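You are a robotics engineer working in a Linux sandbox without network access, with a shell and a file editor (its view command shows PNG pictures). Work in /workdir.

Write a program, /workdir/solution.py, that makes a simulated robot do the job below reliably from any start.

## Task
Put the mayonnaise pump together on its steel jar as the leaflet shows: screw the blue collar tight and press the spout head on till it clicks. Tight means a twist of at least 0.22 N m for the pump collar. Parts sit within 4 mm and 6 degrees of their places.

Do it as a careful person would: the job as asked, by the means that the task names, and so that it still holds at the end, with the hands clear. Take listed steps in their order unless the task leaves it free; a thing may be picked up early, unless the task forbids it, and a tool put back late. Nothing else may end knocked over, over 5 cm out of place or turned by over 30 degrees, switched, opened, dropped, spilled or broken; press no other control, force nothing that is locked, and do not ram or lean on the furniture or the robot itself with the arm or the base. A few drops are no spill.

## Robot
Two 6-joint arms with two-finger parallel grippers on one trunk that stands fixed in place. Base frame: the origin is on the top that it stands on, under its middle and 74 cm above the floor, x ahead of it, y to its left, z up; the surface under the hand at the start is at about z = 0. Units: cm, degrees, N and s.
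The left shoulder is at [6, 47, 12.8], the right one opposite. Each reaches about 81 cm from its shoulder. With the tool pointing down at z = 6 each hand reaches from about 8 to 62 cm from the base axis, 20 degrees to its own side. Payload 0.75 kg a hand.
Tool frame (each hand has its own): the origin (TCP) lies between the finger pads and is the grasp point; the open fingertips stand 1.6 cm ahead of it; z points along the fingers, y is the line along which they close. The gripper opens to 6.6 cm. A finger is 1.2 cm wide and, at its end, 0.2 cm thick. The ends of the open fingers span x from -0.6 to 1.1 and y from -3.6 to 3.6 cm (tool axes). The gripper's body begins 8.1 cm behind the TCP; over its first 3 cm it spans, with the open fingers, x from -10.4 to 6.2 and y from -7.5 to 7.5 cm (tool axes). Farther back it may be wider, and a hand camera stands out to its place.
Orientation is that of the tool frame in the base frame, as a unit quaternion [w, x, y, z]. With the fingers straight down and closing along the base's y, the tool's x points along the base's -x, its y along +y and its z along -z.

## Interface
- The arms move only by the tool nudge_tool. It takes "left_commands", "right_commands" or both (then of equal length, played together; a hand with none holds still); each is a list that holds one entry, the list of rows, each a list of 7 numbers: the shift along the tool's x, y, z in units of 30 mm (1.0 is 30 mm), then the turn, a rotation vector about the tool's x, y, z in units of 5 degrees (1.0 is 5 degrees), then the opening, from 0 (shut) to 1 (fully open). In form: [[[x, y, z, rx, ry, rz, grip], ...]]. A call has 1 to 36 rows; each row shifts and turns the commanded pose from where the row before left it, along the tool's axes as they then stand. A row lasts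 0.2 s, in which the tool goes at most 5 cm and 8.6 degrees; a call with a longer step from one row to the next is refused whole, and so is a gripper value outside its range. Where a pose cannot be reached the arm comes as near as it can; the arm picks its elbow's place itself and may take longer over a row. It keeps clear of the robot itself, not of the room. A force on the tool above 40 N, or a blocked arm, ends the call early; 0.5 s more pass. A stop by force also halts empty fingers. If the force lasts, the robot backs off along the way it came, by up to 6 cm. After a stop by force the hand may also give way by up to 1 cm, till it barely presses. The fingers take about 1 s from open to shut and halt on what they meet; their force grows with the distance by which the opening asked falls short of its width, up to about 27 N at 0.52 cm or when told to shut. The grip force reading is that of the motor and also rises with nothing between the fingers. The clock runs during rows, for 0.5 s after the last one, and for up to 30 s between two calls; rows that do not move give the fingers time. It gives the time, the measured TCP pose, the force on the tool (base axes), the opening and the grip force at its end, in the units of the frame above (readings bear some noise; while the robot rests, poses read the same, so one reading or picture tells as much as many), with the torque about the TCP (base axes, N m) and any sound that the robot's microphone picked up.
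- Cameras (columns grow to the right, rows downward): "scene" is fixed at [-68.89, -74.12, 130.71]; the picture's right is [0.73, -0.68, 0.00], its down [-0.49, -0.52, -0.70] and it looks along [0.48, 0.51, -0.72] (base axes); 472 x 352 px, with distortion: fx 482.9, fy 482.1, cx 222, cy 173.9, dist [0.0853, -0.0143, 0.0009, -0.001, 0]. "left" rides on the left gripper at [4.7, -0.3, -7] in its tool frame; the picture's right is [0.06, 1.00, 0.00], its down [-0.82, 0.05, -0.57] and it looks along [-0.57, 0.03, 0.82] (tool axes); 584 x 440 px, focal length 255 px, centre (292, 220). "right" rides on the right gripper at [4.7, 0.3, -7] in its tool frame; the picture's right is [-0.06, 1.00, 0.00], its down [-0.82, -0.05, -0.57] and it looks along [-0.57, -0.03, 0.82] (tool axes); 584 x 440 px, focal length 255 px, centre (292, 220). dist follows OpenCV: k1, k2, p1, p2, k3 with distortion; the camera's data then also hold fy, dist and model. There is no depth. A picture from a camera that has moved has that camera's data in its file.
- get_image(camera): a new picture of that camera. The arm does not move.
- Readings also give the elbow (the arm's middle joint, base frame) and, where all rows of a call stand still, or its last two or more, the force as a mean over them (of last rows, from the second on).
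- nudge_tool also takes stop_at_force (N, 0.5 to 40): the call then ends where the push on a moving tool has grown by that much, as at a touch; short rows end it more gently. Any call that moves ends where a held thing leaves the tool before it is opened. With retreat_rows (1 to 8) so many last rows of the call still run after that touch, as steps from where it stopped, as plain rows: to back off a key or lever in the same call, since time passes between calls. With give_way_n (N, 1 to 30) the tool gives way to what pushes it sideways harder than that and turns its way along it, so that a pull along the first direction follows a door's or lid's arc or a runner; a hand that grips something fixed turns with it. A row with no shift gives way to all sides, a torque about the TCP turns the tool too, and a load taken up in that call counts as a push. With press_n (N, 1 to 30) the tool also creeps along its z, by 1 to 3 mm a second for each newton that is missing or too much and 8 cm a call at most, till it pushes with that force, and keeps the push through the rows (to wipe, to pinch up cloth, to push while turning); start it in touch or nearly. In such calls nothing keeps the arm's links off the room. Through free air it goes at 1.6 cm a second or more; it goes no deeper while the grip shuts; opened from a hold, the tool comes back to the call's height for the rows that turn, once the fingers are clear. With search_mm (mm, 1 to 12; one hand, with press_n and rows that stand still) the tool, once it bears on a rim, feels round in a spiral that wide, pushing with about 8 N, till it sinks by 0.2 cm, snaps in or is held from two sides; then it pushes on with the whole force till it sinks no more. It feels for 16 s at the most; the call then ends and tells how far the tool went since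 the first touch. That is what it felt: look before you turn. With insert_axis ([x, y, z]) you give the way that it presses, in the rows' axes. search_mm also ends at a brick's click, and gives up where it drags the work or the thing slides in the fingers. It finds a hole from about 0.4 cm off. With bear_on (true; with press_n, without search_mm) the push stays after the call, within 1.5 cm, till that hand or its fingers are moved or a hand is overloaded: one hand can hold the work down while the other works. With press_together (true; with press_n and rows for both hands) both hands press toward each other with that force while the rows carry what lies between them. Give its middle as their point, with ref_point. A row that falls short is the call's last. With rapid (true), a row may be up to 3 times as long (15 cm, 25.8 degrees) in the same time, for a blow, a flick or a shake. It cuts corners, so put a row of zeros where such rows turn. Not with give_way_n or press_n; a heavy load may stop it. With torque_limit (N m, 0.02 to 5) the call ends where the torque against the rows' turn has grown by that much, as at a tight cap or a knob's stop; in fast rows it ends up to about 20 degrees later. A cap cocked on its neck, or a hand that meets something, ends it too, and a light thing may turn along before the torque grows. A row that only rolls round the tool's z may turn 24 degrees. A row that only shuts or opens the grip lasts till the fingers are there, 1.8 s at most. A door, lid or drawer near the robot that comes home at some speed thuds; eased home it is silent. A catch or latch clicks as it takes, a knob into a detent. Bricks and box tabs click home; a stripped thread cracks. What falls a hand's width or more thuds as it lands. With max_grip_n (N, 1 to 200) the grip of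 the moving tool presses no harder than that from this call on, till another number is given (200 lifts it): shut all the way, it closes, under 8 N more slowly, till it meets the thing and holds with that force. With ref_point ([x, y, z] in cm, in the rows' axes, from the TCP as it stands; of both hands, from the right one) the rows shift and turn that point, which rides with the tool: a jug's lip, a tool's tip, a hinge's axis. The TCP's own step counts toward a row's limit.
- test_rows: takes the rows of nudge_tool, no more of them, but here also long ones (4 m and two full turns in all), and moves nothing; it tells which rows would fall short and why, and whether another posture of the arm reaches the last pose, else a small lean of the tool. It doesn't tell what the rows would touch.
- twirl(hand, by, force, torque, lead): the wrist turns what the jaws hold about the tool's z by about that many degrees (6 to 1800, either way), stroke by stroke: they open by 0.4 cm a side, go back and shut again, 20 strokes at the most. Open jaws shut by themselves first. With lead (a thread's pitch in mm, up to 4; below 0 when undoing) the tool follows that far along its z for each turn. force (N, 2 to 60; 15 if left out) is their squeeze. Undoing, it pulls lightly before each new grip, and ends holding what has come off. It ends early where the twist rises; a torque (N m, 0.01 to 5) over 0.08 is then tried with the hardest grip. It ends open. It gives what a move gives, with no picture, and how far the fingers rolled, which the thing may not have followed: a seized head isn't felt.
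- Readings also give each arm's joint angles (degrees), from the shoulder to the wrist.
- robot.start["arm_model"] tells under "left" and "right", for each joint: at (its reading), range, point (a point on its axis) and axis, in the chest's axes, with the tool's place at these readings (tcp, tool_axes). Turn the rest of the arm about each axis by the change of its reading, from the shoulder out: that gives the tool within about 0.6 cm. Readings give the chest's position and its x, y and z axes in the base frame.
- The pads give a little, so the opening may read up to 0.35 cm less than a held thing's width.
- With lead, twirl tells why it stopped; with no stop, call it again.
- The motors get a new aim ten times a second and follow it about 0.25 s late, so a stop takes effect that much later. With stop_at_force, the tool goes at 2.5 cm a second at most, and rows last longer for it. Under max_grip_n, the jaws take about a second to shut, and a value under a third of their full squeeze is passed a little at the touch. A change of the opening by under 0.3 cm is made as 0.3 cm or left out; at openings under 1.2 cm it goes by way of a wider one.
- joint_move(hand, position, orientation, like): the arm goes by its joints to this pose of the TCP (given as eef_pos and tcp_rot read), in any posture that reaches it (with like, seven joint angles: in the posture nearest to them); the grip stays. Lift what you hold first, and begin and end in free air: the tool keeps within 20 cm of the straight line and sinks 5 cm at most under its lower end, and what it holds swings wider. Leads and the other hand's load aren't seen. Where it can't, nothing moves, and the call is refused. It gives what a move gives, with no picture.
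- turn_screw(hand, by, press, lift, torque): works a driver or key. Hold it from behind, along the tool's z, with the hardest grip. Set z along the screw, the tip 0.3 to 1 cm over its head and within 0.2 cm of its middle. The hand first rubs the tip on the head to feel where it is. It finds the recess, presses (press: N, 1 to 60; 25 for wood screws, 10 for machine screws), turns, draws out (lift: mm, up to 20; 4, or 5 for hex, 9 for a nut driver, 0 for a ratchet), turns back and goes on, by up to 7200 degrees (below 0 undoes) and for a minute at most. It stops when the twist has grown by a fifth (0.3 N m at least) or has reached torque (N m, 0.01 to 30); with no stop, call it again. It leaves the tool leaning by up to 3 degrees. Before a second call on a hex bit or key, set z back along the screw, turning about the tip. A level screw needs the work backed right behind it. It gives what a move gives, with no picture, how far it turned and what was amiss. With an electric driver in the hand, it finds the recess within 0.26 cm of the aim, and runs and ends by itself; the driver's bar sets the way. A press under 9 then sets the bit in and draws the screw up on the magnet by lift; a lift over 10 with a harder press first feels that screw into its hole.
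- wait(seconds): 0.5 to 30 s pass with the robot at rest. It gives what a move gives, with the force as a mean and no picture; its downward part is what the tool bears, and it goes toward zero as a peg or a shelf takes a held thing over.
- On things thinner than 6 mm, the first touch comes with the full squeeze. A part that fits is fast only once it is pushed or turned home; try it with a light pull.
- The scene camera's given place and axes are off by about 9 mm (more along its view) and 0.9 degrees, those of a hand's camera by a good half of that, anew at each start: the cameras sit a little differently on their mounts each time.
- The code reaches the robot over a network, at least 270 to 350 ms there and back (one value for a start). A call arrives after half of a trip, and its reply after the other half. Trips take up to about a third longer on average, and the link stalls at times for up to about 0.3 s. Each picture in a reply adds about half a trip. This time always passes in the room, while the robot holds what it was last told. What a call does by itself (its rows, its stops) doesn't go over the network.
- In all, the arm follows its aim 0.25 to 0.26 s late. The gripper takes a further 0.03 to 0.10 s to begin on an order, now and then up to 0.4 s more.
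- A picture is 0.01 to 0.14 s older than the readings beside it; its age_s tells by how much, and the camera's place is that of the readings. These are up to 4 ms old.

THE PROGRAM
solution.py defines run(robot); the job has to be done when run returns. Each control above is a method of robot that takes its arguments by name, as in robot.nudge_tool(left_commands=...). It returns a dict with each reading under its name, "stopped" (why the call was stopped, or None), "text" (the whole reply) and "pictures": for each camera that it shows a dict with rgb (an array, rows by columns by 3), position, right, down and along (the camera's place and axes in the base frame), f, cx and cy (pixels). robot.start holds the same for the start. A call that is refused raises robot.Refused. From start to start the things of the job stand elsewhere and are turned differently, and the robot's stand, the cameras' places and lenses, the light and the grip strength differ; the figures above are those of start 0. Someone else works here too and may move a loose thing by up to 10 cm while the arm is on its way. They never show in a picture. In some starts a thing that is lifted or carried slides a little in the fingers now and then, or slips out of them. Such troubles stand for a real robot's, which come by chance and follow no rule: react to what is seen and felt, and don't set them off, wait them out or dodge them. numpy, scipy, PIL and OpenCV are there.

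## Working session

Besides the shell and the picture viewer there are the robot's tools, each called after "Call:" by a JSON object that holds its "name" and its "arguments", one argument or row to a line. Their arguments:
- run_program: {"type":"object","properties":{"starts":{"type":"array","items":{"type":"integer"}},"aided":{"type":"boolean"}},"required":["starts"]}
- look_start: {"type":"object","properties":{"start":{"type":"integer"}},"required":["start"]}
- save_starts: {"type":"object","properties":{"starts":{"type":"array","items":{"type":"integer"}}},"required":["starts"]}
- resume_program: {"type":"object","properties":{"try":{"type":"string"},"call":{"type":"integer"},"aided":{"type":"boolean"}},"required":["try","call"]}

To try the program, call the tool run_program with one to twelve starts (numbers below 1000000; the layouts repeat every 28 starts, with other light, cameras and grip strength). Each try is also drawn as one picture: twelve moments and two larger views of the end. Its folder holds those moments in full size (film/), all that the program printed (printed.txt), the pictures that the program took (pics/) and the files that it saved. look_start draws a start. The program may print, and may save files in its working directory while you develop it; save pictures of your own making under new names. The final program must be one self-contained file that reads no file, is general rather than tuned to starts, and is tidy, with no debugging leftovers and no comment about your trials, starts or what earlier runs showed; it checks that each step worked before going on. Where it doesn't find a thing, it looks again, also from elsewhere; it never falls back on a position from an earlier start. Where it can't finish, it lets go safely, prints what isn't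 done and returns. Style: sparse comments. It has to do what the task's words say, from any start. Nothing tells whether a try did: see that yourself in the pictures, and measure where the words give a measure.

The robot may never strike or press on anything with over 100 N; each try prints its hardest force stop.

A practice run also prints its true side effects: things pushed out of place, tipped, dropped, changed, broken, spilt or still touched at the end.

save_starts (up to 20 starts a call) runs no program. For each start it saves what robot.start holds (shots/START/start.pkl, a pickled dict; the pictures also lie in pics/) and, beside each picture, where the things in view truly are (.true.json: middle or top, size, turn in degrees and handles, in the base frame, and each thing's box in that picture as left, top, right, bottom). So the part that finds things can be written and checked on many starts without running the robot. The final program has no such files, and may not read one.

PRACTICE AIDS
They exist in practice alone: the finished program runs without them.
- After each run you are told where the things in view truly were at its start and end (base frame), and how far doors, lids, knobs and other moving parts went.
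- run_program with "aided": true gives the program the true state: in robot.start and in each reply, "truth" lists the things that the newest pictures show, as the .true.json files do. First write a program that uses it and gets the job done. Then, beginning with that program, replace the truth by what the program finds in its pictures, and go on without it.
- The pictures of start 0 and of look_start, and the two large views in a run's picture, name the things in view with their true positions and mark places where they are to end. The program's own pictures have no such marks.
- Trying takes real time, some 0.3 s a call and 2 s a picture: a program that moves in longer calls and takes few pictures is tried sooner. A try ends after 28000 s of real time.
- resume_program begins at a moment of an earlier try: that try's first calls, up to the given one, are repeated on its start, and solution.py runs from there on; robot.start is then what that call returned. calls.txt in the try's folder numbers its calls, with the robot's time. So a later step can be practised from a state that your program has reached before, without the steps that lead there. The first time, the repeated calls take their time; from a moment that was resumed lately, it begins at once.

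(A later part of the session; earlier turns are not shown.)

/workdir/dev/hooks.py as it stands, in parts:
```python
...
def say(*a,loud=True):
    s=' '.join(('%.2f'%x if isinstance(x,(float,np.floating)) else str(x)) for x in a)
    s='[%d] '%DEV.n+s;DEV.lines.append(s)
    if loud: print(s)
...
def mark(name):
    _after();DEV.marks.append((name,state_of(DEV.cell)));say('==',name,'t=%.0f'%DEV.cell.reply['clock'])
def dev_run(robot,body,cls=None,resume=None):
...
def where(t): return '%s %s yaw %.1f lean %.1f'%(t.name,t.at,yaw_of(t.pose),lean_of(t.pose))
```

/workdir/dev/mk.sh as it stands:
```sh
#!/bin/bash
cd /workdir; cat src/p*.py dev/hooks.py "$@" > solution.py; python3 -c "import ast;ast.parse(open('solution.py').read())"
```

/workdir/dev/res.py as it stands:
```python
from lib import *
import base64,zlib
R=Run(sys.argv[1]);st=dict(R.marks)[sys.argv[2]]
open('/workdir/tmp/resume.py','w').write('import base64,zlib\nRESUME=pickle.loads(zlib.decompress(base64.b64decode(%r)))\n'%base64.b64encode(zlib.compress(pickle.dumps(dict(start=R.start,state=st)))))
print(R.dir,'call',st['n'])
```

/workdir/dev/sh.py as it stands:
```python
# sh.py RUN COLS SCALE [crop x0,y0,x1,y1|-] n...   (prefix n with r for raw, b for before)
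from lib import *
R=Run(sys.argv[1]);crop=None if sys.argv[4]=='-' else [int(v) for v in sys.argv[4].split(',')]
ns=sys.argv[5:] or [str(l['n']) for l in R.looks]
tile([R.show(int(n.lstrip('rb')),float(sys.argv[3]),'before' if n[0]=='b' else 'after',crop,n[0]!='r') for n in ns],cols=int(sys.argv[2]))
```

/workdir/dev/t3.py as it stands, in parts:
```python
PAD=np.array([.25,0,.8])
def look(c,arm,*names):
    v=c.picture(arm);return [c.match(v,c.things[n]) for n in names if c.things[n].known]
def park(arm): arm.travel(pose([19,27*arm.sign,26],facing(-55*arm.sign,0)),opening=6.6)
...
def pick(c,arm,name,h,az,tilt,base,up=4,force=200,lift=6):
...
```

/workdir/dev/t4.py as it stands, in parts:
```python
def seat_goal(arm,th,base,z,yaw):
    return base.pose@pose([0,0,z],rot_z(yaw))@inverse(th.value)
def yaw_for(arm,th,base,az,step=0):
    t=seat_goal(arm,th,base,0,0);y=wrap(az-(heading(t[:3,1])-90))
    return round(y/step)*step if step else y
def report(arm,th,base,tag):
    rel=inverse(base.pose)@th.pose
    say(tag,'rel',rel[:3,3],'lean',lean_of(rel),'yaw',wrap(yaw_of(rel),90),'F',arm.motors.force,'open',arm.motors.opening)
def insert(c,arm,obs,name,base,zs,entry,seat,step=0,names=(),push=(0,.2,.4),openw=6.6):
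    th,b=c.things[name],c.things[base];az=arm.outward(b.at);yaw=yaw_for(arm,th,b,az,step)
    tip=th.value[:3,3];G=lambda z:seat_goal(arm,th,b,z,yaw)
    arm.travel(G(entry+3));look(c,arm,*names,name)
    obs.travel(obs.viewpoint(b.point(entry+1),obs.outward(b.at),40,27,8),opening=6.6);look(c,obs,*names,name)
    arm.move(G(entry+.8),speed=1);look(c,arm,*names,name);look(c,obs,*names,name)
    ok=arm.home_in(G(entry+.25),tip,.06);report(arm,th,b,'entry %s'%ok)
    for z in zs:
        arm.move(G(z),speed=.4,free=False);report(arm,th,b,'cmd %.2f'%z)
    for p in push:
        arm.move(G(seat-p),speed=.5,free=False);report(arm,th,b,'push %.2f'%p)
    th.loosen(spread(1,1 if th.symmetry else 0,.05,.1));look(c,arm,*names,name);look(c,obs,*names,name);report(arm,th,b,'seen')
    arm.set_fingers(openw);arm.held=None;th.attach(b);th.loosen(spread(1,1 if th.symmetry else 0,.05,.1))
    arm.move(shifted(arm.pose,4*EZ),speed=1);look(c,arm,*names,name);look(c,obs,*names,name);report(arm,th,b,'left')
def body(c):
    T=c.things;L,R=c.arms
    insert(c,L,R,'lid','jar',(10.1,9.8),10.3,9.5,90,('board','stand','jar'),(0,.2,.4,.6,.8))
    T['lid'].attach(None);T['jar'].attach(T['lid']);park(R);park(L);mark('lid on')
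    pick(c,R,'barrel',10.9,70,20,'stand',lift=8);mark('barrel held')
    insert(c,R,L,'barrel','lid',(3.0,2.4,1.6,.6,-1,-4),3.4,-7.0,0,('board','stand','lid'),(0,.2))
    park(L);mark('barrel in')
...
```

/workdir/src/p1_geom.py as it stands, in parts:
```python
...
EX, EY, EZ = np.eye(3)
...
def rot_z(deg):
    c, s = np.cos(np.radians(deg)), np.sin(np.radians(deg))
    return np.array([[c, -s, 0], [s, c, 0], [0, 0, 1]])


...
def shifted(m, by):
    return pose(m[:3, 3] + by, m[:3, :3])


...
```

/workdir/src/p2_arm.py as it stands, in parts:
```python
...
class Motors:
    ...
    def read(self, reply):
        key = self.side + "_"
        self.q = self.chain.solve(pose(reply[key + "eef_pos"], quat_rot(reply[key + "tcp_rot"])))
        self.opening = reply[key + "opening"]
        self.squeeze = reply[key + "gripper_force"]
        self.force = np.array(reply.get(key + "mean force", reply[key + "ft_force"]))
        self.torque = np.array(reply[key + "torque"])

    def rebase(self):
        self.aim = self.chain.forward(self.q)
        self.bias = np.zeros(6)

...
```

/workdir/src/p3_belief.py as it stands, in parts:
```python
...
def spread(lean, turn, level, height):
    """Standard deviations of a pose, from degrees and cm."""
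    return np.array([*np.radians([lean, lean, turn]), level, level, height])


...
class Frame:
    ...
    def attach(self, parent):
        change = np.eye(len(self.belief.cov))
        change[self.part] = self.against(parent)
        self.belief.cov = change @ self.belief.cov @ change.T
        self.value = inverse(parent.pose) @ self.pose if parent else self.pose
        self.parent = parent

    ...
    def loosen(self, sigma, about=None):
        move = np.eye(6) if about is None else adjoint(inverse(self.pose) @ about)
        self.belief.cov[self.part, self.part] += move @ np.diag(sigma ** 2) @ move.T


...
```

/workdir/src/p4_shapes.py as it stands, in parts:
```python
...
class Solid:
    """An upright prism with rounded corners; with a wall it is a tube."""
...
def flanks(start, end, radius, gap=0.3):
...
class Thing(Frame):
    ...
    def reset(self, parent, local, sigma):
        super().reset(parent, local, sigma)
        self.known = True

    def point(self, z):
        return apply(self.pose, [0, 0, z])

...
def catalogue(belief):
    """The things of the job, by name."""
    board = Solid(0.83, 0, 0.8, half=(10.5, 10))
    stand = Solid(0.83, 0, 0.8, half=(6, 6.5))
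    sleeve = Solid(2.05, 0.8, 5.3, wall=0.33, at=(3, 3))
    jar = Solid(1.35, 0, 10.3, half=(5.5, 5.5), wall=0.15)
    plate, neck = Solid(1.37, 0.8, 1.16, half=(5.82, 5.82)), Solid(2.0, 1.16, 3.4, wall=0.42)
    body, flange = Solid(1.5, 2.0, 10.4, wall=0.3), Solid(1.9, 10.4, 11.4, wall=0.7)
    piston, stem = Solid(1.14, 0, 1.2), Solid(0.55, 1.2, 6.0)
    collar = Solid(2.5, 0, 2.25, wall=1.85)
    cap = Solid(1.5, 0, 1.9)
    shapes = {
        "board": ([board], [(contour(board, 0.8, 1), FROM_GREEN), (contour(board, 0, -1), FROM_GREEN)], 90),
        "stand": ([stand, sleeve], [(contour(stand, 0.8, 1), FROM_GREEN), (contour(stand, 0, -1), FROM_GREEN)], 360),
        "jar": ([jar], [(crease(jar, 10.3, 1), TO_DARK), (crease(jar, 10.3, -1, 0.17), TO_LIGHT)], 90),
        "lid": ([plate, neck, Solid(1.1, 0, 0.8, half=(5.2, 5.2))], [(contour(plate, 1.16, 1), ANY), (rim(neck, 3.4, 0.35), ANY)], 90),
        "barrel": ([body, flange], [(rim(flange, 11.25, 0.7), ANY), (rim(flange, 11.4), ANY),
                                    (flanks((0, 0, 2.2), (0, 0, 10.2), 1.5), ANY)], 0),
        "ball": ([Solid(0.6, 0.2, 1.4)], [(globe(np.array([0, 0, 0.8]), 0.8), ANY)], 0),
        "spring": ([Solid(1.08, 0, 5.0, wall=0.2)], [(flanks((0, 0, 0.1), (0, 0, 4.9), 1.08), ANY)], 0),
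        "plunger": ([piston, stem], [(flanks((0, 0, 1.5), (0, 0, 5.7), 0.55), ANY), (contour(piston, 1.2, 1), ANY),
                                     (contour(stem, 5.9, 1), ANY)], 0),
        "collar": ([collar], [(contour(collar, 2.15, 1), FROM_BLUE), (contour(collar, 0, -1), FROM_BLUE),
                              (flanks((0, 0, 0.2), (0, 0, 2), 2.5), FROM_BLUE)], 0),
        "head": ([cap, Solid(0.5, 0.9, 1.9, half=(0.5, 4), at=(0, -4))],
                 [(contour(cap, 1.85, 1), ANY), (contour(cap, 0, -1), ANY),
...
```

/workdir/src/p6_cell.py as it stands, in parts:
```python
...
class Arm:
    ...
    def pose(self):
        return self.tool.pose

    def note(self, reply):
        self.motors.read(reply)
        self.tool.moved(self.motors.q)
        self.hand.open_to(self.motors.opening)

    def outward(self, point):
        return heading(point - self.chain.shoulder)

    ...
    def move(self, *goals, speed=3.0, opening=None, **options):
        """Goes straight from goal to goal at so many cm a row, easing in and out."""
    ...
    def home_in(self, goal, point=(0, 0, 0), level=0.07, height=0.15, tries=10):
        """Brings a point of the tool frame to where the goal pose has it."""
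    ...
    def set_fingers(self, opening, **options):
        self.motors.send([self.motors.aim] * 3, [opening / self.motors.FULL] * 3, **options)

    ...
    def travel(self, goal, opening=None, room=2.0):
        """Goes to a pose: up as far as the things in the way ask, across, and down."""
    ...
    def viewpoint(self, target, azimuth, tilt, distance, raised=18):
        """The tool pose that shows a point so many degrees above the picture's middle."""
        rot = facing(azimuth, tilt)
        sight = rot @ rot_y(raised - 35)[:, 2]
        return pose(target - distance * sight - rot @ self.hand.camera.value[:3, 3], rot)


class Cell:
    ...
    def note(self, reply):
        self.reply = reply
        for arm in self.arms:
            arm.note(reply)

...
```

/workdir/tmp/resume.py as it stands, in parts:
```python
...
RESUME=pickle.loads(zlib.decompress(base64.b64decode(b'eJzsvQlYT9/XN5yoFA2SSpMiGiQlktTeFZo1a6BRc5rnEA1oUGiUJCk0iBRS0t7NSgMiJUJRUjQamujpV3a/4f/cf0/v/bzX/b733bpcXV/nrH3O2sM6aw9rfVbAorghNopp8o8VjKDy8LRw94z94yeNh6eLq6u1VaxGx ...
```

Call:
{"name": "resume_program", "arguments": {
  "try": "011_start2",
  "call": 40
}}

```text
start 2: the program ran to its end; ended at 212 s after 67 calls; force stops 0; side effects: none; picture: runs/012_start2/film.png
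truly, at the start (base frame, cm): pump jar middle [16.1, 2.6, 5.2], turned -115.0 degrees; pump lid middle [19.6, 27.3, 2.5], turned -91.0 degrees; pump barrel middle [20.0, -23.0, 6.5], turned -90.0 degrees; valve ball middle [13.5, -17.0, 2.4], turned -90.0 degrees; pump spring middle [20.0, -17.0, 3.3], turned -90.0 degrees; pump plunger middle [13.5, -23.0, 3.8], turned -90.0 degrees; pump collar middle [9.6, 27.4, 1.9], turned -91.0 degrees; spout head middle [16.1, 16.9, 1.9], turned -91.0 degrees; mayonnaise pump leaflet middle [41.7, 3.9, 13.3], turned -97.0 degrees; draining stand middle [17.0, -20.0, 2.7], turned -90.0 degrees; draining board middle [16.5, 23.8, 0.4], turned -91.0 degrees
truly, at the end (base frame, cm): pump jar middle [16.1, 2.6, 5.2], turned -115.0 degrees; pump lid middle [16.2, 2.6, 11.2], turned -115.0 degrees; pump barrel middle [16.3, 2.6, 8.1], turned -88.0 degrees; valve ball middle [13.5, -17.0, 2.4], turned -90.0 degrees; pump spring middle [20.0, -17.0, 3.3], turned -90.0 degrees; pump plunger middle [13.5, -23.0, 3.8], turned -90.0 degrees; pump collar middle [9.6, 27.4, 1.9], turned -91.0 degrees; spout head middle [16.1, 16.9, 1.9], turned -91.0 degrees; draining board middle [16.5, 23.8, 0.4], turned -91.0 degrees; mayonnaise pump leaflet middle [41.7, 3.9, 13.3], turned -97.0 degrees; draining stand middle [17.0, -20.0, 2.7], turned -90.0 degrees
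[50] entry True rel [-0.04 -0.02 10.44] lean 0.35 yaw -0.09 F [-1.7  3.7 -2. ] open 3.88
[51] cmd 10.10 rel [ 0.06  0.1  10.06] lean 0.21 yaw -0.07 F [-2.3  7.5 -2.5] open 3.88
[52] cmd 9.80 rel [0.08 0.09 9.89] lean 0.22 yaw -0.15 F [-1.9  4.7 -3.1] open 3.88
[53] push 0.00 rel [0.05 0.09 9.68] lean 0.34 yaw 0.03 F [-0.8  4.1  1.5] open 3.88
[54] push 0.20 rel [0.06 0.09 9.66] lean 0.32 yaw -0.12 F [-2.8  7.9  1.4] open 3.88
[55] push 0.40 rel [0.08 0.09 9.65] lean 0.58 yaw -0.38 F [-1.2  2.4  5.1] open 3.88
[56] push 0.60 rel [0.09 0.1  9.65] lean 0.77 yaw -0.35 F [-3.  11.8  4.3] open 3.88
[57] push 0.80 rel [0.1  0.09 9.65] lean 0.85 yaw -0.17 F [-3.1 12.7  7.7] open 3.88
[59] seen rel [0.09 0.12 9.65] lean 0.26 yaw 0.30 F [-3.1 12.7  7.7] open 3.88
[63] left rel [-0.13  0.89  9.42] lean 0.81 yaw 1.21 F [ 0.5 -0.2 -2.7] open 6.58
[65] == lid on t=141
[72] barrel homed True open 3.64 sq 29.40 shift [-0.01  0.    0.  ]
[75] barrel in hand [0.15 0.02 0.72] [ 0.12 -0.01  0.7 ] axis [-0.34  0.01 -0.94] [-0.32  0.   -0.95] open 3.64
[75] == barrel held t=156
[92] entry False rel [0.15 0.04 3.68] lean 0.18 yaw 31.37 F [-3.5 -9.7 -6.9] open 3.57
[93] cmd 3.00 rel [-0.   -0.01  3.13] lean 0.12 yaw 31.66 F [-0.1  3.1  1.3] open 3.57
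[94] cmd 2.40 rel [-0.11 -0.01  2.49] lean 0.11 yaw 31.61 F [ 3.5 12.6  4.7] open 3.57
[95] cmd 1.60 rel [-0.08 -0.04  1.59] lean 0.12 yaw 31.68 F [1.7 8.5 1.2] open 3.57
[96] cmd 0.60 rel [ 0.07 -0.29  1.07] lean 0.49 yaw 31.83 F [-0.3  3.8  3. ] open 3.57
[97] cmd -1.00 rel [ 0.19 -0.55 -0.89] lean 0.42 yaw 32.01 F [-3.1 -7.5 -5.1] open 3.57
[98] cmd -4.00 rel [ 0.25 -0.61 -3.83] lean 0.56 yaw 31.89 F [-2.4 -4.4 -1.8] open 3.57
[99] push 0.00 rel [-0.01 -0.63 -6.12] lean 0.83 yaw 31.95 F [-1.4  2.2 10.3] open 3.57
[100] push 0.20 rel [-0.05 -0.63 -6.16] lean 0.98 yaw 31.96 F [-2.  -2.4  8.8] open 3.57
[102] seen rel [-0.24 -0.77 -6.16] lean 3.25 yaw 32.01 F [-2.  -2.4  8.8] open 3.57
[106] left rel [-0.58 -0.32 -6.07] lean 3.68 yaw 32.75 F [ 1.5  2.8 -1.5] open 6.58
[107] == barrel in t=212
[107] == end t=212
```

```bash
cd /workdir/dev; grep look ../runs/012_start2/log.txt | cut -c1-120; python3 sh.py 012 4 1.25 100,20,484,330 46 58 59 62 63 75 77 79 81 82 101 102 105 106
```

```text
[42] look left board 0.00/0 stand 0.00/0 jar 0.00/0 lid 0.94/75
[44] look right right hand 0.81/81 board 0.95/18 stand 0.00/0 jar 0.88/28 lid 0.81/60
[46] look left board 0.00/0 stand 0.94/17 jar 0.00/0 lid 0.98/79
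[47] look right right hand 0.80/80 board 0.84/16 stand 0.00/0 jar 0.76/19 lid 0.78/56
[58] look left board 0.00/0 stand 0.97/28 jar 0.00/0 lid 0.96/77
[59] look right right hand 0.80/80 board 0.73/16 stand 0.00/0 jar 0.00/0 lid 0.93/68
[62] look left left hand 0.95/95 board 0.00/0 stand 0.92/56 jar 0.00/0 lid 0.27/27
[63] look right right hand 0.81/81 board 0.62/16 stand 0.00/0 jar 0.10/2 lid 0.30/30
[67] look right right hand 0.91/91 stand 0.95/38 barrel 0.83/95
[70] look right right hand 0.90/90 stand 0.89/39 barrel 0.69/82
[73] look right stand 0.91/40 barrel 0.74/70
[75] look right stand 1.00/36 barrel 0.72/74
[77] look right board 0.88/44 stand 0.00/0 lid 0.16/10 barrel 0.75/77
[79] look left left hand 0.97/97 board 1.00/11 stand 0.83/10 lid 0.57/61 barrel 0.81/62
[81] look right board 0.86/36 stand 0.00/0 lid 0.19/13 barrel 0.79/81
[82] look left left hand 0.96/96 board 1.00/11 stand 0.92/11 lid 0.52/54 barrel 0.80/74
[101] look right board 0.98/46 stand 0.00/0 lid 0.19/9 barrel 0.59/39
[102] look left left hand 0.92/92 board 1.00/11 stand 0.90/9 lid 0.57/24 barrel 0.76/45
[105] look right right hand 0.83/83 board 0.98/91 stand 0.00/0 lid 0.35/22 barrel 0.56/45
[106] look left left hand 0.91/91 board 1.00/11 stand 0.92/11 lid 0.65/40 barrel 0.42/32
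```

View /workdir/tmp/m.png

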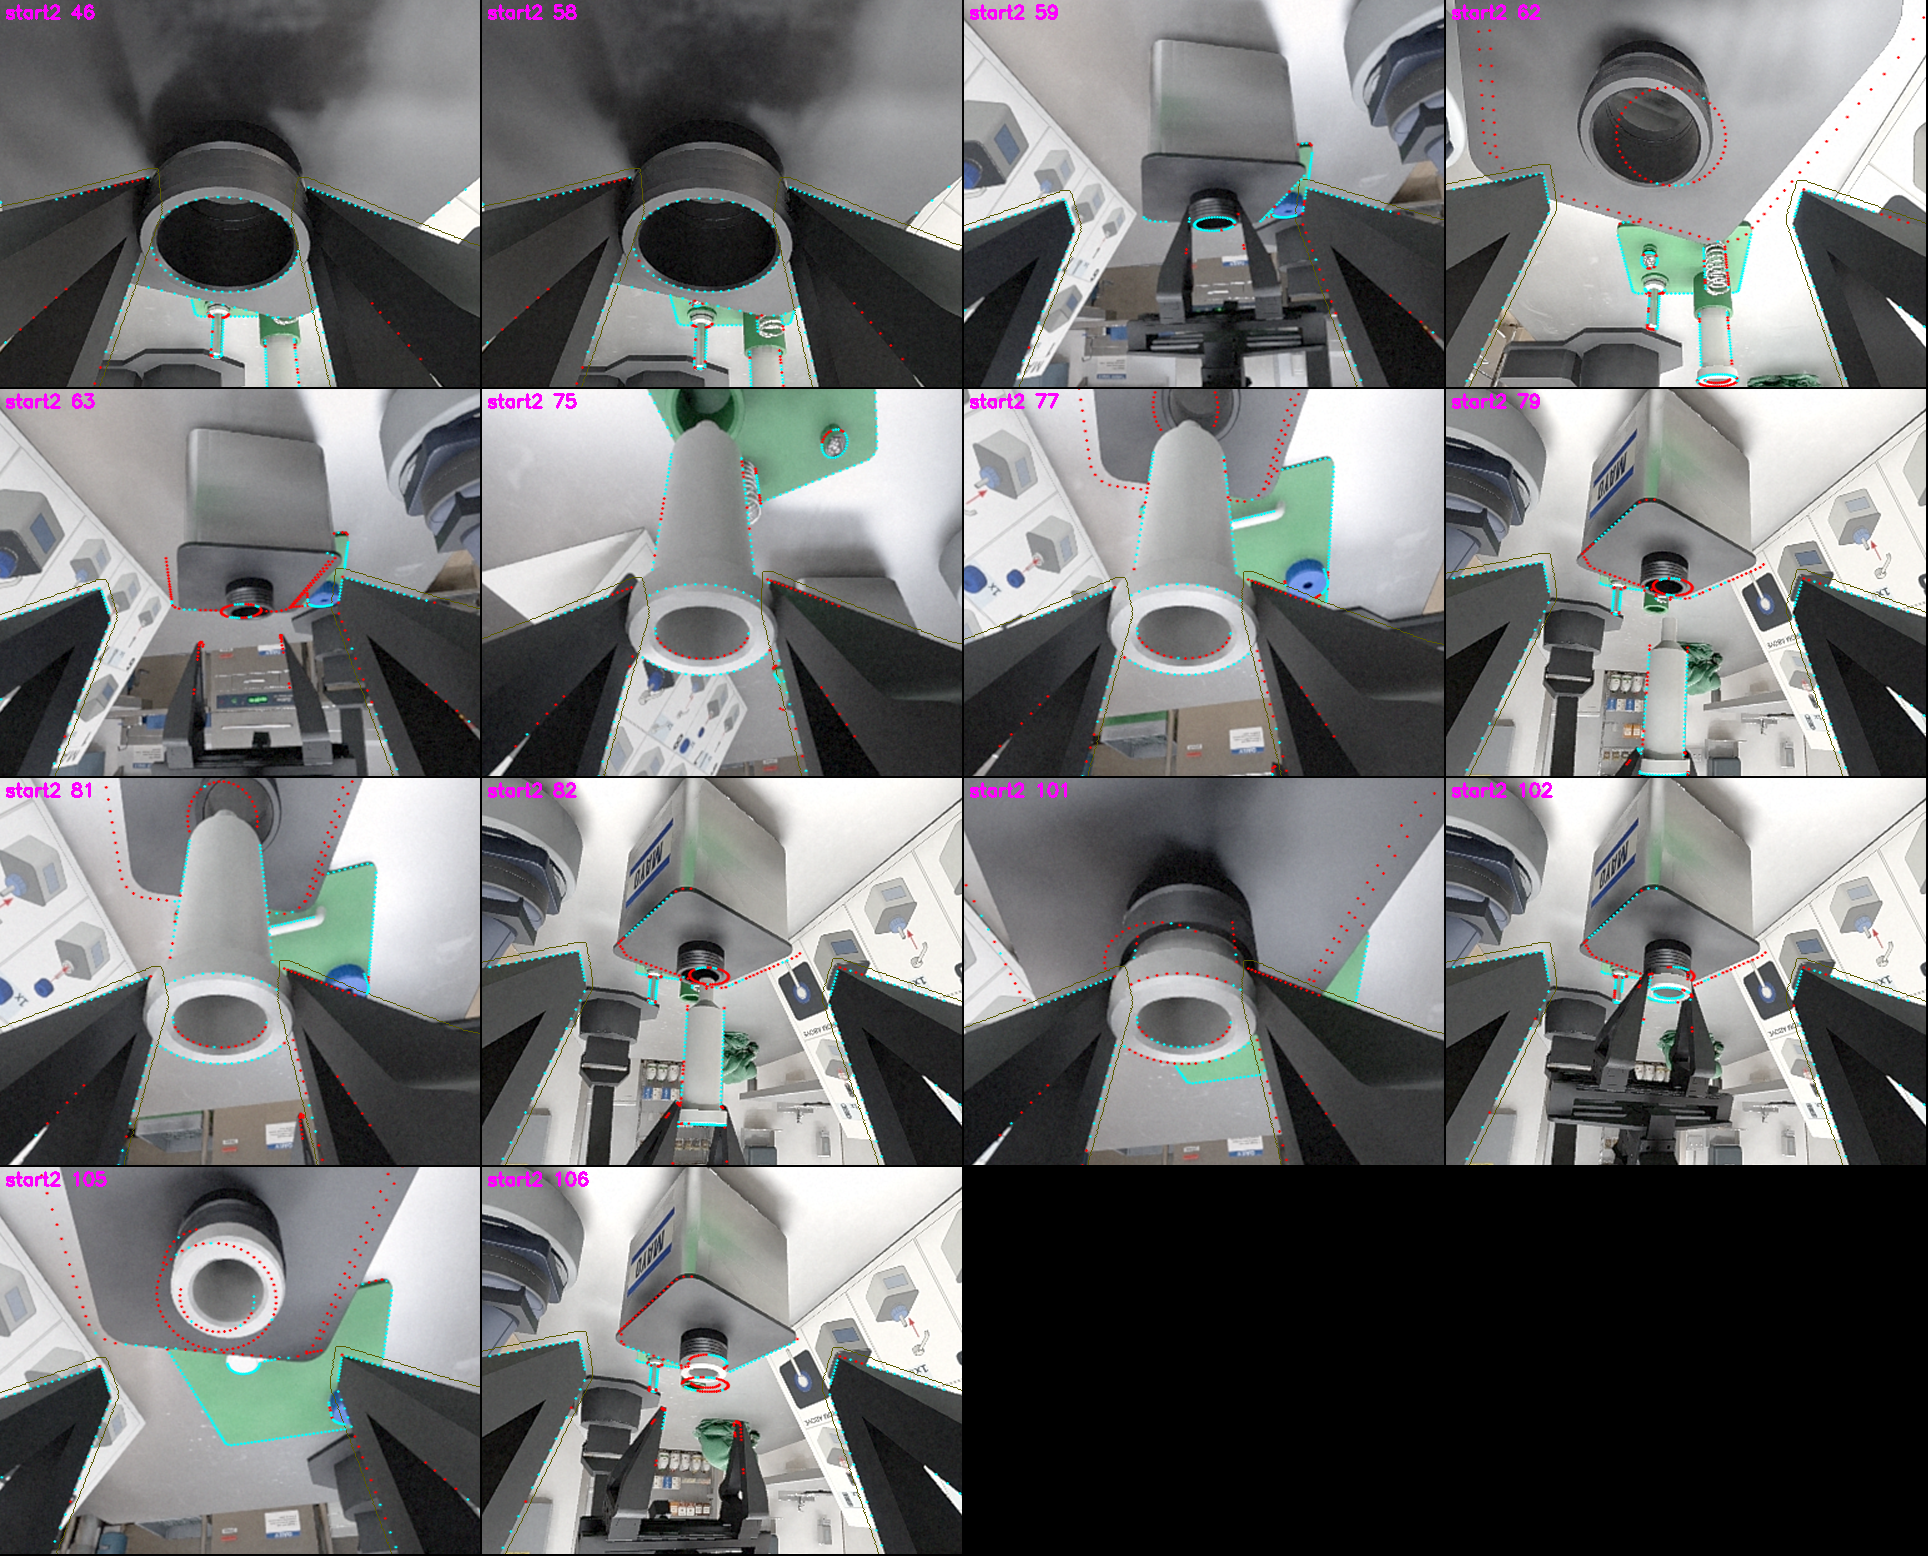

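```bash
cd /workdir; python3 - <<'EOF'
s=open('/workdir/dev/t4.py').read();s=s[:s.index('def body')]
s=s.replace("    arm.set_fingers(openw);arm.held=None;th.attach(b);th.loosen(spread(1,1 if th.symmetry else 0,.05,.1))\n",
"    arm.move(arm.pose,free=False);arm.held=None;th.attach(b);arm.set_fingers(openw)\n    if rest is None: th.loosen(spread(1,1 if th.symmetry else 0,.05,.1))\n    else: th.reset(b,pose([0,0,rest],rot_z(yaw)),spread(.3,1 if th.symmetry else 0,.04,zs_))\n")
s=s.replace("openw=6.6):","openw=6.6,rest=None,zs_=.03):")
s=s.replace("arm.move(shifted(arm.pose,4*EZ),speed=1);look","arm.move(shifted(arm.pose,4*EZ),speed=1);arm.set_fingers(6.6);look")
open('/workdir/dev/t4.py','w').write(s)
p='/workdir/src/p4_shapes.py';s=open(p).read()
s=s.replace("body, flange = Solid(1.5, 2.0, 10.4, wall=0.3)","body, flange = Solid(1.5, 2.7, 10.4, wall=0.3)")
s=s.replace('"barrel": ([body, flange]','"barrel": ([body, flange, Solid(0.55, 0, 2.7)]').replace("flanks((0, 0, 2.2), (0, 0, 10.2), 1.5)","flanks((0, 0, 3), (0, 0, 10.2), 1.5)")
open(p,'w').write(s)
EOF
cat > dev/t5.py <<'EOF'
def body(c):
    T=c.things;L,R=c.arms
    insert(c,L,R,'lid','jar',(10.1,9.8),10.3,9.5,90,('board','stand','jar'),(0,.2),rest=9.5)
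    T['lid'].attach(None);T['jar'].attach(T['lid']);park(R);park(L);mark('lid on')
    pick(c,R,'barrel',11.1,70,20,'stand',lift=8);mark('barrel held')
    insert(c,R,L,'barrel','lid',(1.6,.6,-1,-4),3.4,-6.5,0,('board','stand','lid'),(0,),rest=-7)
    mark('barrel in')
    pick(c,R,'ball',.8,70,20,'stand',lift=4);mark('ball held')
    insert(c,R,L,'ball','barrel',(),11.4,11.5,0,('board','stand','lid','barrel'),(0,),openw=2.6,rest=2)
    mark('ball in')
    pick(c,R,'spring',4,70,20,'stand',lift=4);mark('spring held')
    insert(c,R,L,'spring','barrel',(11.0,10.6,10),11.4,8.8,0,('board','stand','lid','barrel'),(0,),openw=3.2,rest=3.5)
    mark('spring in')
    pick(c,R,'plunger',5.2,70,20,'stand',lift=4);mark('plunger held')
    insert(c,R,L,'plunger','barrel',(11.0,10.6,10,9.4),11.4,9,0,('board','stand','lid','barrel'),(0,.3,.6,.9),openw=3.2,rest=8.5,zs_=.5)
    park(R);mark('plunger in')
def run(robot): dev_run(robot,body,resume=RESUME)
EOF
dev/mk.sh dev/t3.py tmp/resume.py dev/t4.py dev/t5.py
```

```text
(no output)
```

Call:
{"name": "resume_program", "arguments": {
  "try": "011_start2",
  "call": 40
}}

```text
start 2: the program ran to its end; ended at 373 s after 174 calls; force stops 0; side effects: none; picture: runs/013_start2/film.png
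truly, at the start (base frame, cm): pump jar middle [16.1, 2.6, 5.2], turned -115.0 degrees; pump lid middle [19.6, 27.3, 2.5], turned -91.0 degrees; pump barrel middle [20.0, -23.0, 6.5], turned -90.0 degrees; valve ball middle [13.5, -17.0, 2.4], turned -90.0 degrees; pump spring middle [20.0, -17.0, 3.3], turned -90.0 degrees; pump plunger middle [13.5, -23.0, 3.8], turned -90.0 degrees; pump collar middle [9.6, 27.4, 1.9], turned -91.0 degrees; spout head middle [16.1, 16.9, 1.9], turned -91.0 degrees; mayonnaise pump leaflet middle [41.7, 3.9, 13.3], turned -97.0 degrees; draining stand middle [17.0, -20.0, 2.7], turned -90.0 degrees; draining board middle [16.5, 23.8, 0.4], turned -91.0 degrees
truly, at the end (base frame, cm): pump jar middle [16.1, 2.6, 5.2], turned -115.0 degrees; pump lid middle [16.2, 2.6, 11.2], turned -115.0 degrees; pump barrel middle [16.2, 2.7, 8.1], turned -85.0 degrees; pump plunger middle [16.2, 2.6, 15.3], turned -81.0 degrees; pump collar middle [9.6, 27.4, 1.9], turned -91.0 degrees; spout head middle [16.1, 16.9, 1.9], turned -91.0 degrees; draining board middle [16.5, 23.8, 0.4], turned -91.0 degrees; draining stand middle [17.0, -20.0, 2.7], turned -90.0 degrees; mayonnaise pump leaflet middle [41.7, 3.9, 13.3], turned -97.0 degrees
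.11 -0.02  0.75] axis [-0.34  0.   -0.94] [-0.34  0.01 -0.94] open 1.44
[112] == ball held t=216
[125] entry True rel [ 0.01 -0.02 11.59] lean 0.32 yaw -0.52 F [0.  0.9 1.2] open 1.44
[126] push 0.00 rel [-0.03 -0.03 11.44] lean 0.16 yaw 0.03 F [1.  3.  0.3] open 1.44
[128] seen rel [-0.01 -0.12 11.48] lean 0.33 yaw 0.13 F [1.  3.  0.3] open 1.44
[134] left rel [-0.  0.  2.] lean 0.00 yaw -0.21 F [-0.51 -2.52 -4.09] open 6.58
[134] == ball in t=248
[143] spring homed True open 1.96 sq 28.90 shift [0. 0. 0.]
[146] spring in hand [0.22 0.   0.7 ] [ 0.2 -0.   0.7] axis [-0.34  0.01 -0.94] [-0.35  0.01 -0.94] open 1.96
[146] == spring held t=267
[163] entry False rel [-0.07  0.07 11.85] lean 0.64 yaw 0.36 F [ 1.   3.9 -1.2] open 1.96
[164] cmd 11.00 rel [ 0.03 -0.08 11.18] lean 0.09 yaw 0.15 F [-0.1 -2.  -0.8] open 1.96
[165] cmd 10.60 rel [-0.   -0.19 10.88] lean 0.23 yaw 0.32 F [-1.7 -5.2 -1.6] open 1.96
[166] cmd 10.00 rel [-0.04  0.03 10.26] lean 0.23 yaw 0.21 F [0.6 1.4 1.1] open 1.96
[167] push 0.00 rel [0.08 0.04 8.96] lean 0.07 yaw 0.06 F [-0.1 -1.9 -0.8] open 1.96
[169] seen rel [-0.02  0.06  9.01] lean 0.31 yaw 0.13 F [-0.1 -1.9 -0.8] open 1.96
[175] left rel [-0.  -0.   3.5] lean 0.00 yaw 0.23 F [-0.5  -1.65 -3.45] open 6.54
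[175] == spring in t=307
[186] plunger homed True open 1.05 sq 28.70 shift [-0.09  0.07  0.02]
[189] plunger in hand [ 0.26 -0.12  0.79] [ 0.18 -0.1   0.72] axis [-0.33  0.01 -0.94] [-0.31 -0.   -0.95] open 1.05
[189] == plunger held t=329
[197] entry True rel [ 0.    0.03 11.6 ] lean 0.22 yaw -0.23 F [-0.5 -6.2 -1. ] open 1.05
[198] cmd 11.00 rel [-0.17  0.07 11.25] lean 0.38 yaw -0.39 F [0.7 4.3 2. ] open 1.05
[199] cmd 10.60 rel [-0.16  0.06 10.85] lean 0.51 yaw -0.43 F [0.8 3.  0.9] open 1.05
[200] cmd 10.00 rel [-0.01  0.06 10.1 ] lean 0.15 yaw -0.49 F [-1.5 -7.2 -1.8] open 1.05
[201] cmd 9.40 rel [-0.24  0.14 10.07] lean 0.89 yaw -0.40 F [-0.5 -2.8  6.5] open 1.05
[202] push 0.00 rel [-0.32  0.17 10.06] lean 1.46 yaw -0.46 F [-0.7 -3.7  7.2] open 1.05
[203] push 0.30 rel [-0.43  0.21 10.06] lean 1.93 yaw -0.19 F [-2.5 -5.5  6.1] open 1.05
[204] push 0.60 rel [-0.48  0.27 10.05] lean 2.38 yaw -0.61 F [ 0.6  1.9 13.2] open 1.05
[205] push 0.90 rel [-0.6   0.31 10.03] lean 2.77 yaw -0.50 F [-0.5 -3.8 13. ] open 1.05
[207] seen rel [-0.67  0.28 10.07] lean 2.96 yaw -0.59 F [-0.5 -3.8 13. ] open 1.05
[213] left rel [0.   0.02 9.95] lean 0.04 yaw -0.34 F [-0.24 -0.52 -0.63] open 6.54
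[214] == plunger in t=372
[214] == end t=372
```

```bash
cd /workdir/dev; grep look ../runs/013_start2/log.txt | sed 's/board [^ ]* //;s/stand [^ ]* //;s/\(left\|right\) hand [^ ]* //' | tr '\n' ';' | cut -c1-2600; python3 sh.py 013 4 1.9 170,60,420,300 r110 r114 r127 r128 r146 r151 r152 r169 r189 r191 r194 r195 r207 r212 r213
```

```text
[42] look left jar 0.00/0 lid 0.95/77;[44] look right jar 0.94/30 lid 0.78/71;[46] look left jar 0.00/0 lid 0.95/76;[47] look right jar 0.76/19 lid 0.78/57;[56] look left jar 0.00/0 lid 0.95/76;[57] look right jar 0.00/0 lid 0.95/69;[62] look left jar 0.00/0 lid 0.96/98;[63] look right jar 0.00/0 lid 0.82/66;[67] look right barrel 0.86/97;[70] look right barrel 0.70/82;[76] look right barrel 0.71/68;[78] look right barrel 0.68/65;[80] look right lid 0.95/58 barrel 0.77/74;[82] look left lid 0.88/77 barrel 0.87/62;[84] look right lid 0.95/62 barrel 0.78/75;[85] look left lid 0.82/65 barrel 0.92/80;[92] look right lid 0.98/42 barrel 0.69/37;[93] look left lid 0.72/42 barrel 0.71/42;[98] look right lid 1.00/55 barrel 0.95/74;[99] look left lid 0.91/29 barrel 0.97/72;[101] look right ball 0.88/28;[106] look right ball 0.81/26;[110] look right ball 0.87/13;[112] look right ball 0.93/14;[114] look right lid 1.00/48 barrel 0.86/66 ball 0.93/14;[116] look left lid 0.97/31 barrel 0.91/67 ball 0.53/9;[118] look right lid 0.92/34 barrel 0.95/35 ball 0.80/12;[119] look left lid 0.97/31 barrel 0.62/40 ball 0.15/3;[127] look right lid 0.94/34 barrel 0.96/26 ball 1.00/15;[128] look left lid 0.94/30 barrel 0.78/35 ball 0.62/13;[133] look right lid 1.00/55 barrel 0.88/69 ball 0.00/0;[134] look left lid 0.97/31 barrel 0.88/65 ball 0.00/0;[136] look right spring 0.47/15;[142] look right spring 0.59/19;[144] look right spring 0.47/7;[146] look right spring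 0.88/14;[148] look right lid 0.98/41 barrel 0.95/55 spring 0.69/11;[150] look left lid 0.97/31 barrel 0.91/67 spring 0.55/11;[152] look right lid 1.00/44 barrel 0.90/43 spring 0.62/10;[153] look left lid 0.97/31 barrel 0.89/47 spring 0.29/6;[168] look right lid 0.89/33 barrel 0.89/32 spring 0.00/0;[169] look left lid 0.97/31 barrel 0.82/37 spring 0.00/0;[174] look right lid 0.94/51 barrel 0.91/71 spring 0.00/0;[175] look left lid 0.97/31 barrel 1.00/74 spring 0.00/0;[177] look right plunger 0.39/22;[181] look right plunger 0.55/31;[187] look right plunger 0.56/20;[189] look right plunger 0.65/24;[191] look right lid 0.95/41 barrel 0.97/56 plunger 0.62/23;[193] look left lid 0.97/31 barrel 0.91/67 plunger 0.91/30;[195] look right lid 0.96/48 barrel 0.93/42 plunger 0.62/23;[196] look left lid 0.94/30 barrel 0.81/47 plunger 0.76/26;[206] look right lid 1.00/46 barrel 0.34/22 plunger 0.54/15;[207] look left lid 0.97/31 barrel 0.70/43 plunger 0.45/13;[212] look right lid 0.81/39 barrel 0.37/24 plunger 0.58/29;[213] look left lid 0.94/30 barrel 0.90/57 plunger 0.70/35;Traceback (most recent call last):
  File "/workdir/dev/sh.py", line 5, in <module>
    tile([R.show(int(n.lstrip('rb')),float(sys.argv[3]),'before' if n[0]=='b' else 'after',crop,n[0]!='r') for n in ns],cols=int(sys.argv[2]))
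          ~~~~~~^^^^^^^^^^^^^^^^^^^^^^^^^^^^^^^^^^^^^^^^^^^^^^^^^^^^^^^^^^^^^^^^^^^^^^^^^^^^^^^^^^^^^^^^^^
  File "/workdir/dev/lib.py", line 36, in show
    v=s.view(n,when);im=overlay(v,s.cell.solid_things() if dots else [],S,v.raw)
  File "/workdir/dev/lib.py", line 33, in view
    l=s.by[n];set_state(s.cell,l[when]);arm=s.cell.arms[l['side']=='right']
      ~~~~^^^
KeyError: 151
```

```bash
cd /workdir/dev; python3 sh.py 013 5 1.6 170,60,420,300 r110 r118 r127 r128 r142 r146 r152 r153 r168 r189 r195 r196 r207 r212 r213
```

```text
(no output)
```

View /workdir/tmp/m.png

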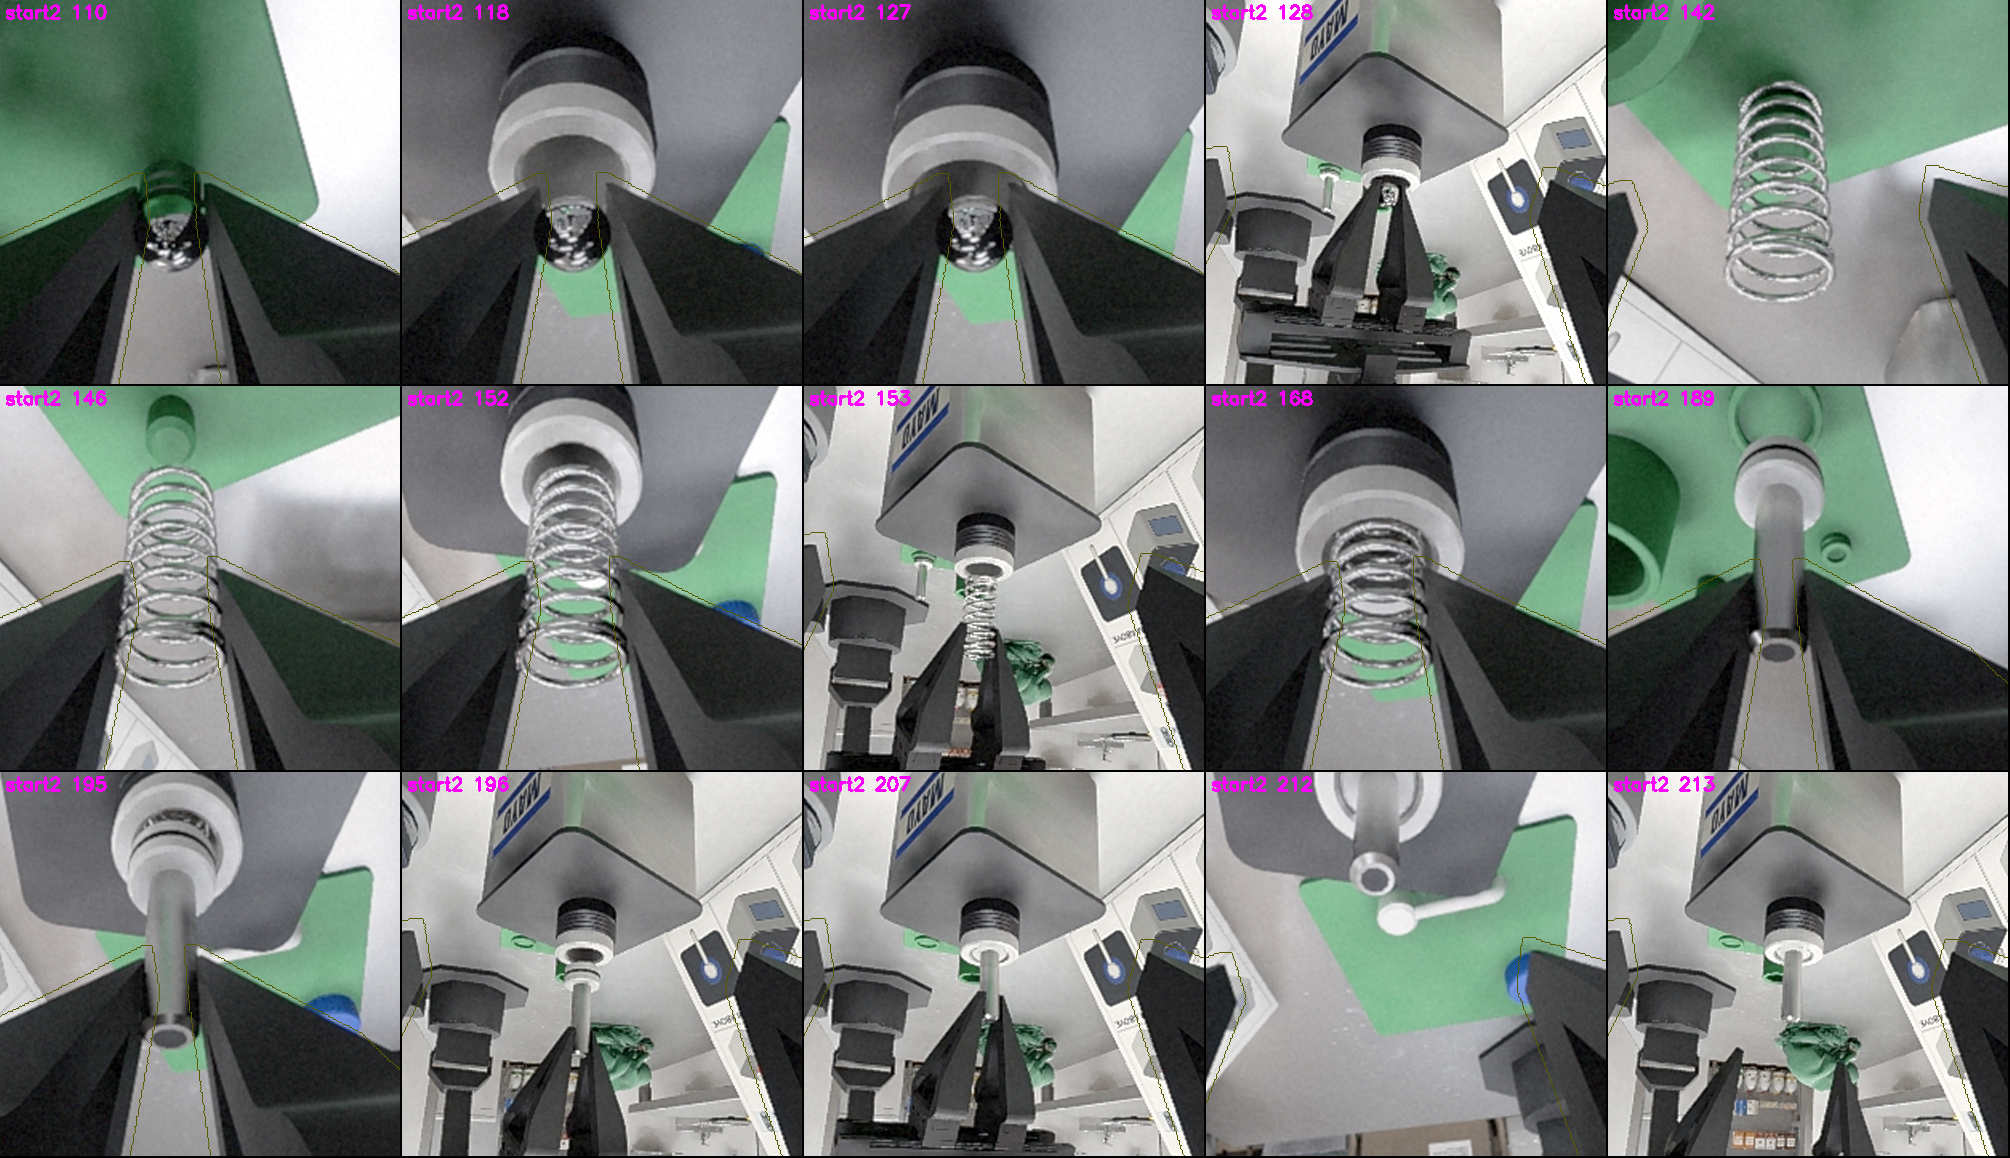

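```bash
cd /workdir; cat > dev/t6.py <<'EOF'
def twirl(c,arm,**k):
    r=c.robot.twirl(hand=arm.side,**k);c.note(r);arm.motors.rebase();arm.motors.grip=min(1,arm.motors.opening/6.6)
    say('twirl',k,'->',r['stopped'],[l for l in r['text'].split('\n') if not l.startswith(('left_','right_','chest','clock'))],'tcp',arm.pose[:3,3],'tq',arm.motors.torque,'r7',arm.motors.q[5])
def body(c):
    global PAD
    T=c.things;L,R=c.arms;PAD=np.array([0,0,.8])
    T['plunger'].reset(T['barrel'],pose([0,0,9.9]),spread(.5,0,.04,.03))
    pick(c,L,'collar',1.15,-70,0,'board',lift=5);mark('collar held')
    th,b=T['collar'],T['lid'];arm,obs=L,R;yaw=yaw_for(arm,th,b,arm.outward(b.at));G=lambda z:seat_goal(arm,th,b,z,yaw)
    names=('board','stand','lid','barrel','plunger')
    arm.travel(G(10.5));look(c,arm,*names,'collar')
    obs.travel(obs.viewpoint(b.point(6),obs.outward(b.at),42,27,5),opening=6.6);look(c,obs,*names,'collar')
    arm.move(G(7.6),speed=1);look(c,arm,*names,'collar');look(c,obs,*names,'collar')
    ok=arm.home_in(G(7.2),th.value[:3,3],.06);report(arm,th,b,'entry %s'%ok)
    for z in (6.5,5.8,4.8,4.0,3.5,3.0,2.6,2.2):
        arm.move(G(z),speed=.4,free=False);report(arm,th,b,'cmd %.2f'%z)
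    look(c,arm,*names,'collar');look(c,obs,*names,'collar');mark('collar on')
    arm.move(shifted(arm.pose,-.1*EZ),free=False);arm.held=None;th.attach(b)
    for k in range(4):
        twirl(c,arm,by=180,force=15,torque=.3,lead=3)
        th.loosen(spread(1,0,.05,.2));b.loosen(spread(0,2,.1,0));look(c,obs,'lid','collar');report(arm,th,b,'now');say(where(b))
def run(robot): dev_run(robot,body,resume=RESUME)
EOF
cd dev; python3 res.py 013 'plunger in'; ./mk.sh dev/t3.py tmp/resume.py dev/t4.py dev/t6.py; tail -2 ../runs/013_start2/calls.txt
```

```text
/workdir/runs/013_start2 call 214
213 367.8 s get_image
214 372.4 s nudge_tool
```

Call:
{"name": "resume_program", "arguments": {
  "try": "013_start2",
  "call": 214
}}

```text
start 2: the program ran to its end; ended at 670 s after 40 calls; force stops 0; side effects: none; picture: runs/014_start2/film.png
truly, at the start (base frame, cm): pump jar middle [16.1, 2.6, 5.2], turned -115.0 degrees; pump lid middle [19.6, 27.3, 2.5], turned -91.0 degrees; pump barrel middle [20.0, -23.0, 6.5], turned -90.0 degrees; valve ball middle [13.5, -17.0, 2.4], turned -90.0 degrees; pump spring middle [20.0, -17.0, 3.3], turned -90.0 degrees; pump plunger middle [13.5, -23.0, 3.8], turned -90.0 degrees; pump collar middle [9.6, 27.4, 1.9], turned -91.0 degrees; spout head middle [16.1, 16.9, 1.9], turned -91.0 degrees; mayonnaise pump leaflet middle [41.7, 3.9, 13.3], turned -97.0 degrees; draining stand middle [17.0, -20.0, 2.7], turned -90.0 degrees; draining board middle [16.5, 23.8, 0.4], turned -91.0 degrees
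truly, at the end (base frame, cm): pump jar middle [16.6, 2.6, 5.2], turned -120.0 degrees; pump lid middle [16.6, 2.5, 11.2], turned -120.0 degrees; pump barrel middle [16.6, 2.5, 8.1], turned -90.0 degrees; pump plunger middle [16.6, 2.5, 15.3], turned -87.0 degrees; pump collar middle [16.6, 2.5, 13.6], turned -96.0 degrees; spout head middle [16.1, 16.9, 1.9], turned -91.0 degrees; draining stand middle [17.0, -20.0, 2.7], turned -90.0 degrees; mayonnaise pump leaflet middle [41.7, 3.9, 13.3], turned -97.0 degrees; draining board middle [16.5, 23.8, 0.4], turned -91.0 degrees
[220] collar homed True open 4.79 sq 29.00 shift [0.03 0.01 0.01]
[223] collar in hand [-0.01 -0.06  0.77] [-0.02 -0.02  0.77] axis [-0.  0. -1.] [ 0.03 -0.   -1.  ] open 4.79
[223] == collar held t=387
[235] entry True rel [0.04 0.02 7.29] lean 1.56 yaw 16.37 F [ 1.4 -6.6  1.6] open 4.79
[236] cmd 6.50 rel [-0.09  0.02  6.31] lean 0.16 yaw 16.66 F [ 2.  -7.   0.3] open 4.79
[237] cmd 5.80 rel [-0.06  0.04  5.64] lean 0.08 yaw 16.54 F [1.1 0.4 0.4] open 4.79
[238] cmd 4.80 rel [-0.03 -0.09  4.68] lean 0.18 yaw 16.36 F [-0.6  3.2 -0.2] open 4.79
[239] cmd 4.00 rel [-0.03 -0.07  3.96] lean 0.20 yaw 16.40 F [-0.6  1.5 -0.5] open 4.79
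[240] cmd 3.50 rel [-0.05 -0.07  3.49] lean 0.21 yaw 16.36 F [-0.5  0.9  0.4] open 4.79
[241] cmd 3.00 rel [0.   0.02 3.26] lean 0.32 yaw 16.29 F [ 2.  -9.4  8.5] open 4.76
[242] cmd 2.60 rel [0.01 0.02 3.25] lean 0.88 yaw 16.40 F [-0.6  1.   8.3] open 4.76
[243] cmd 2.20 rel [0.01 0.02 3.25] lean 1.04 yaw 16.40 F [-1.3  0.7 11.3] open 4.76
[245] == collar on t=422
[247] twirl {'by': 180, 'force': 15, 'torque': 0.3, 'lead': 3} -> None ['fingers rolled: 153.0', 'strokes: 5'] tcp [15.98  2.45 12.45] tq [-0.12  0.04 -0.06] r7 175.36
[248] now rel [0.06 0.06 3.24] lean 0.23 yaw 16.30 F [0.26 1.95 1.38] open 6.61
[248] lid [15.95  2.4   9.58] yaw -114.2 lean 0.1
[249] twirl {'by': 180, 'force': 15, 'torque': 0.3, 'lead': 3} -> None ['fingers rolled: 78.0', 'strokes: 3'] tcp [15.98  2.43 12.63] tq [-0.03  0.05  0.09] r7 147.86
[250] now rel [0.06 0.05 3.19] lean 1.16 yaw 16.31 F [-1.34  3.21  1.52] open 6.58
[250] lid [15.92  2.39  9.58] yaw -114.3 lean 0.1
[251] twirl {'by': 180, 'force': 15, 'torque': 0.3, 'lead': 3} -> the arm has no room for the strokes ['fingers rolled: 18.0', 'strokes: 3', 'stopped: the arm has no room for the strokes'] tcp [16.23  2.3  12.38] tq [0.03 0.04 0.19] r7 105.65
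[252] now rel [0.07 0.04 3.08] lean 0.96 yaw 16.31 F [ 0.2 -1.3  5.6] open 4.48
[252] lid [15.97  2.47  9.58] yaw -114.5 lean 0.1
[253] twirl {'by': 180, 'force': 15, 'torque': 0.3, 'lead': 3} -> None ['fingers rolled: 113.0', 'strokes: 4'] tcp [16.43  2.01 12.48] tq [ 0.13 -0.07  0.09] r7 145.08
[254] now rel [0.07 0.06 3.12] lean 1.34 yaw 16.31 F [-0.95  6.5   0.21] open 6.54
[254] lid [16.38  2.36  9.58] yaw -118.3 lean 0.1
[254] == end t=669
```

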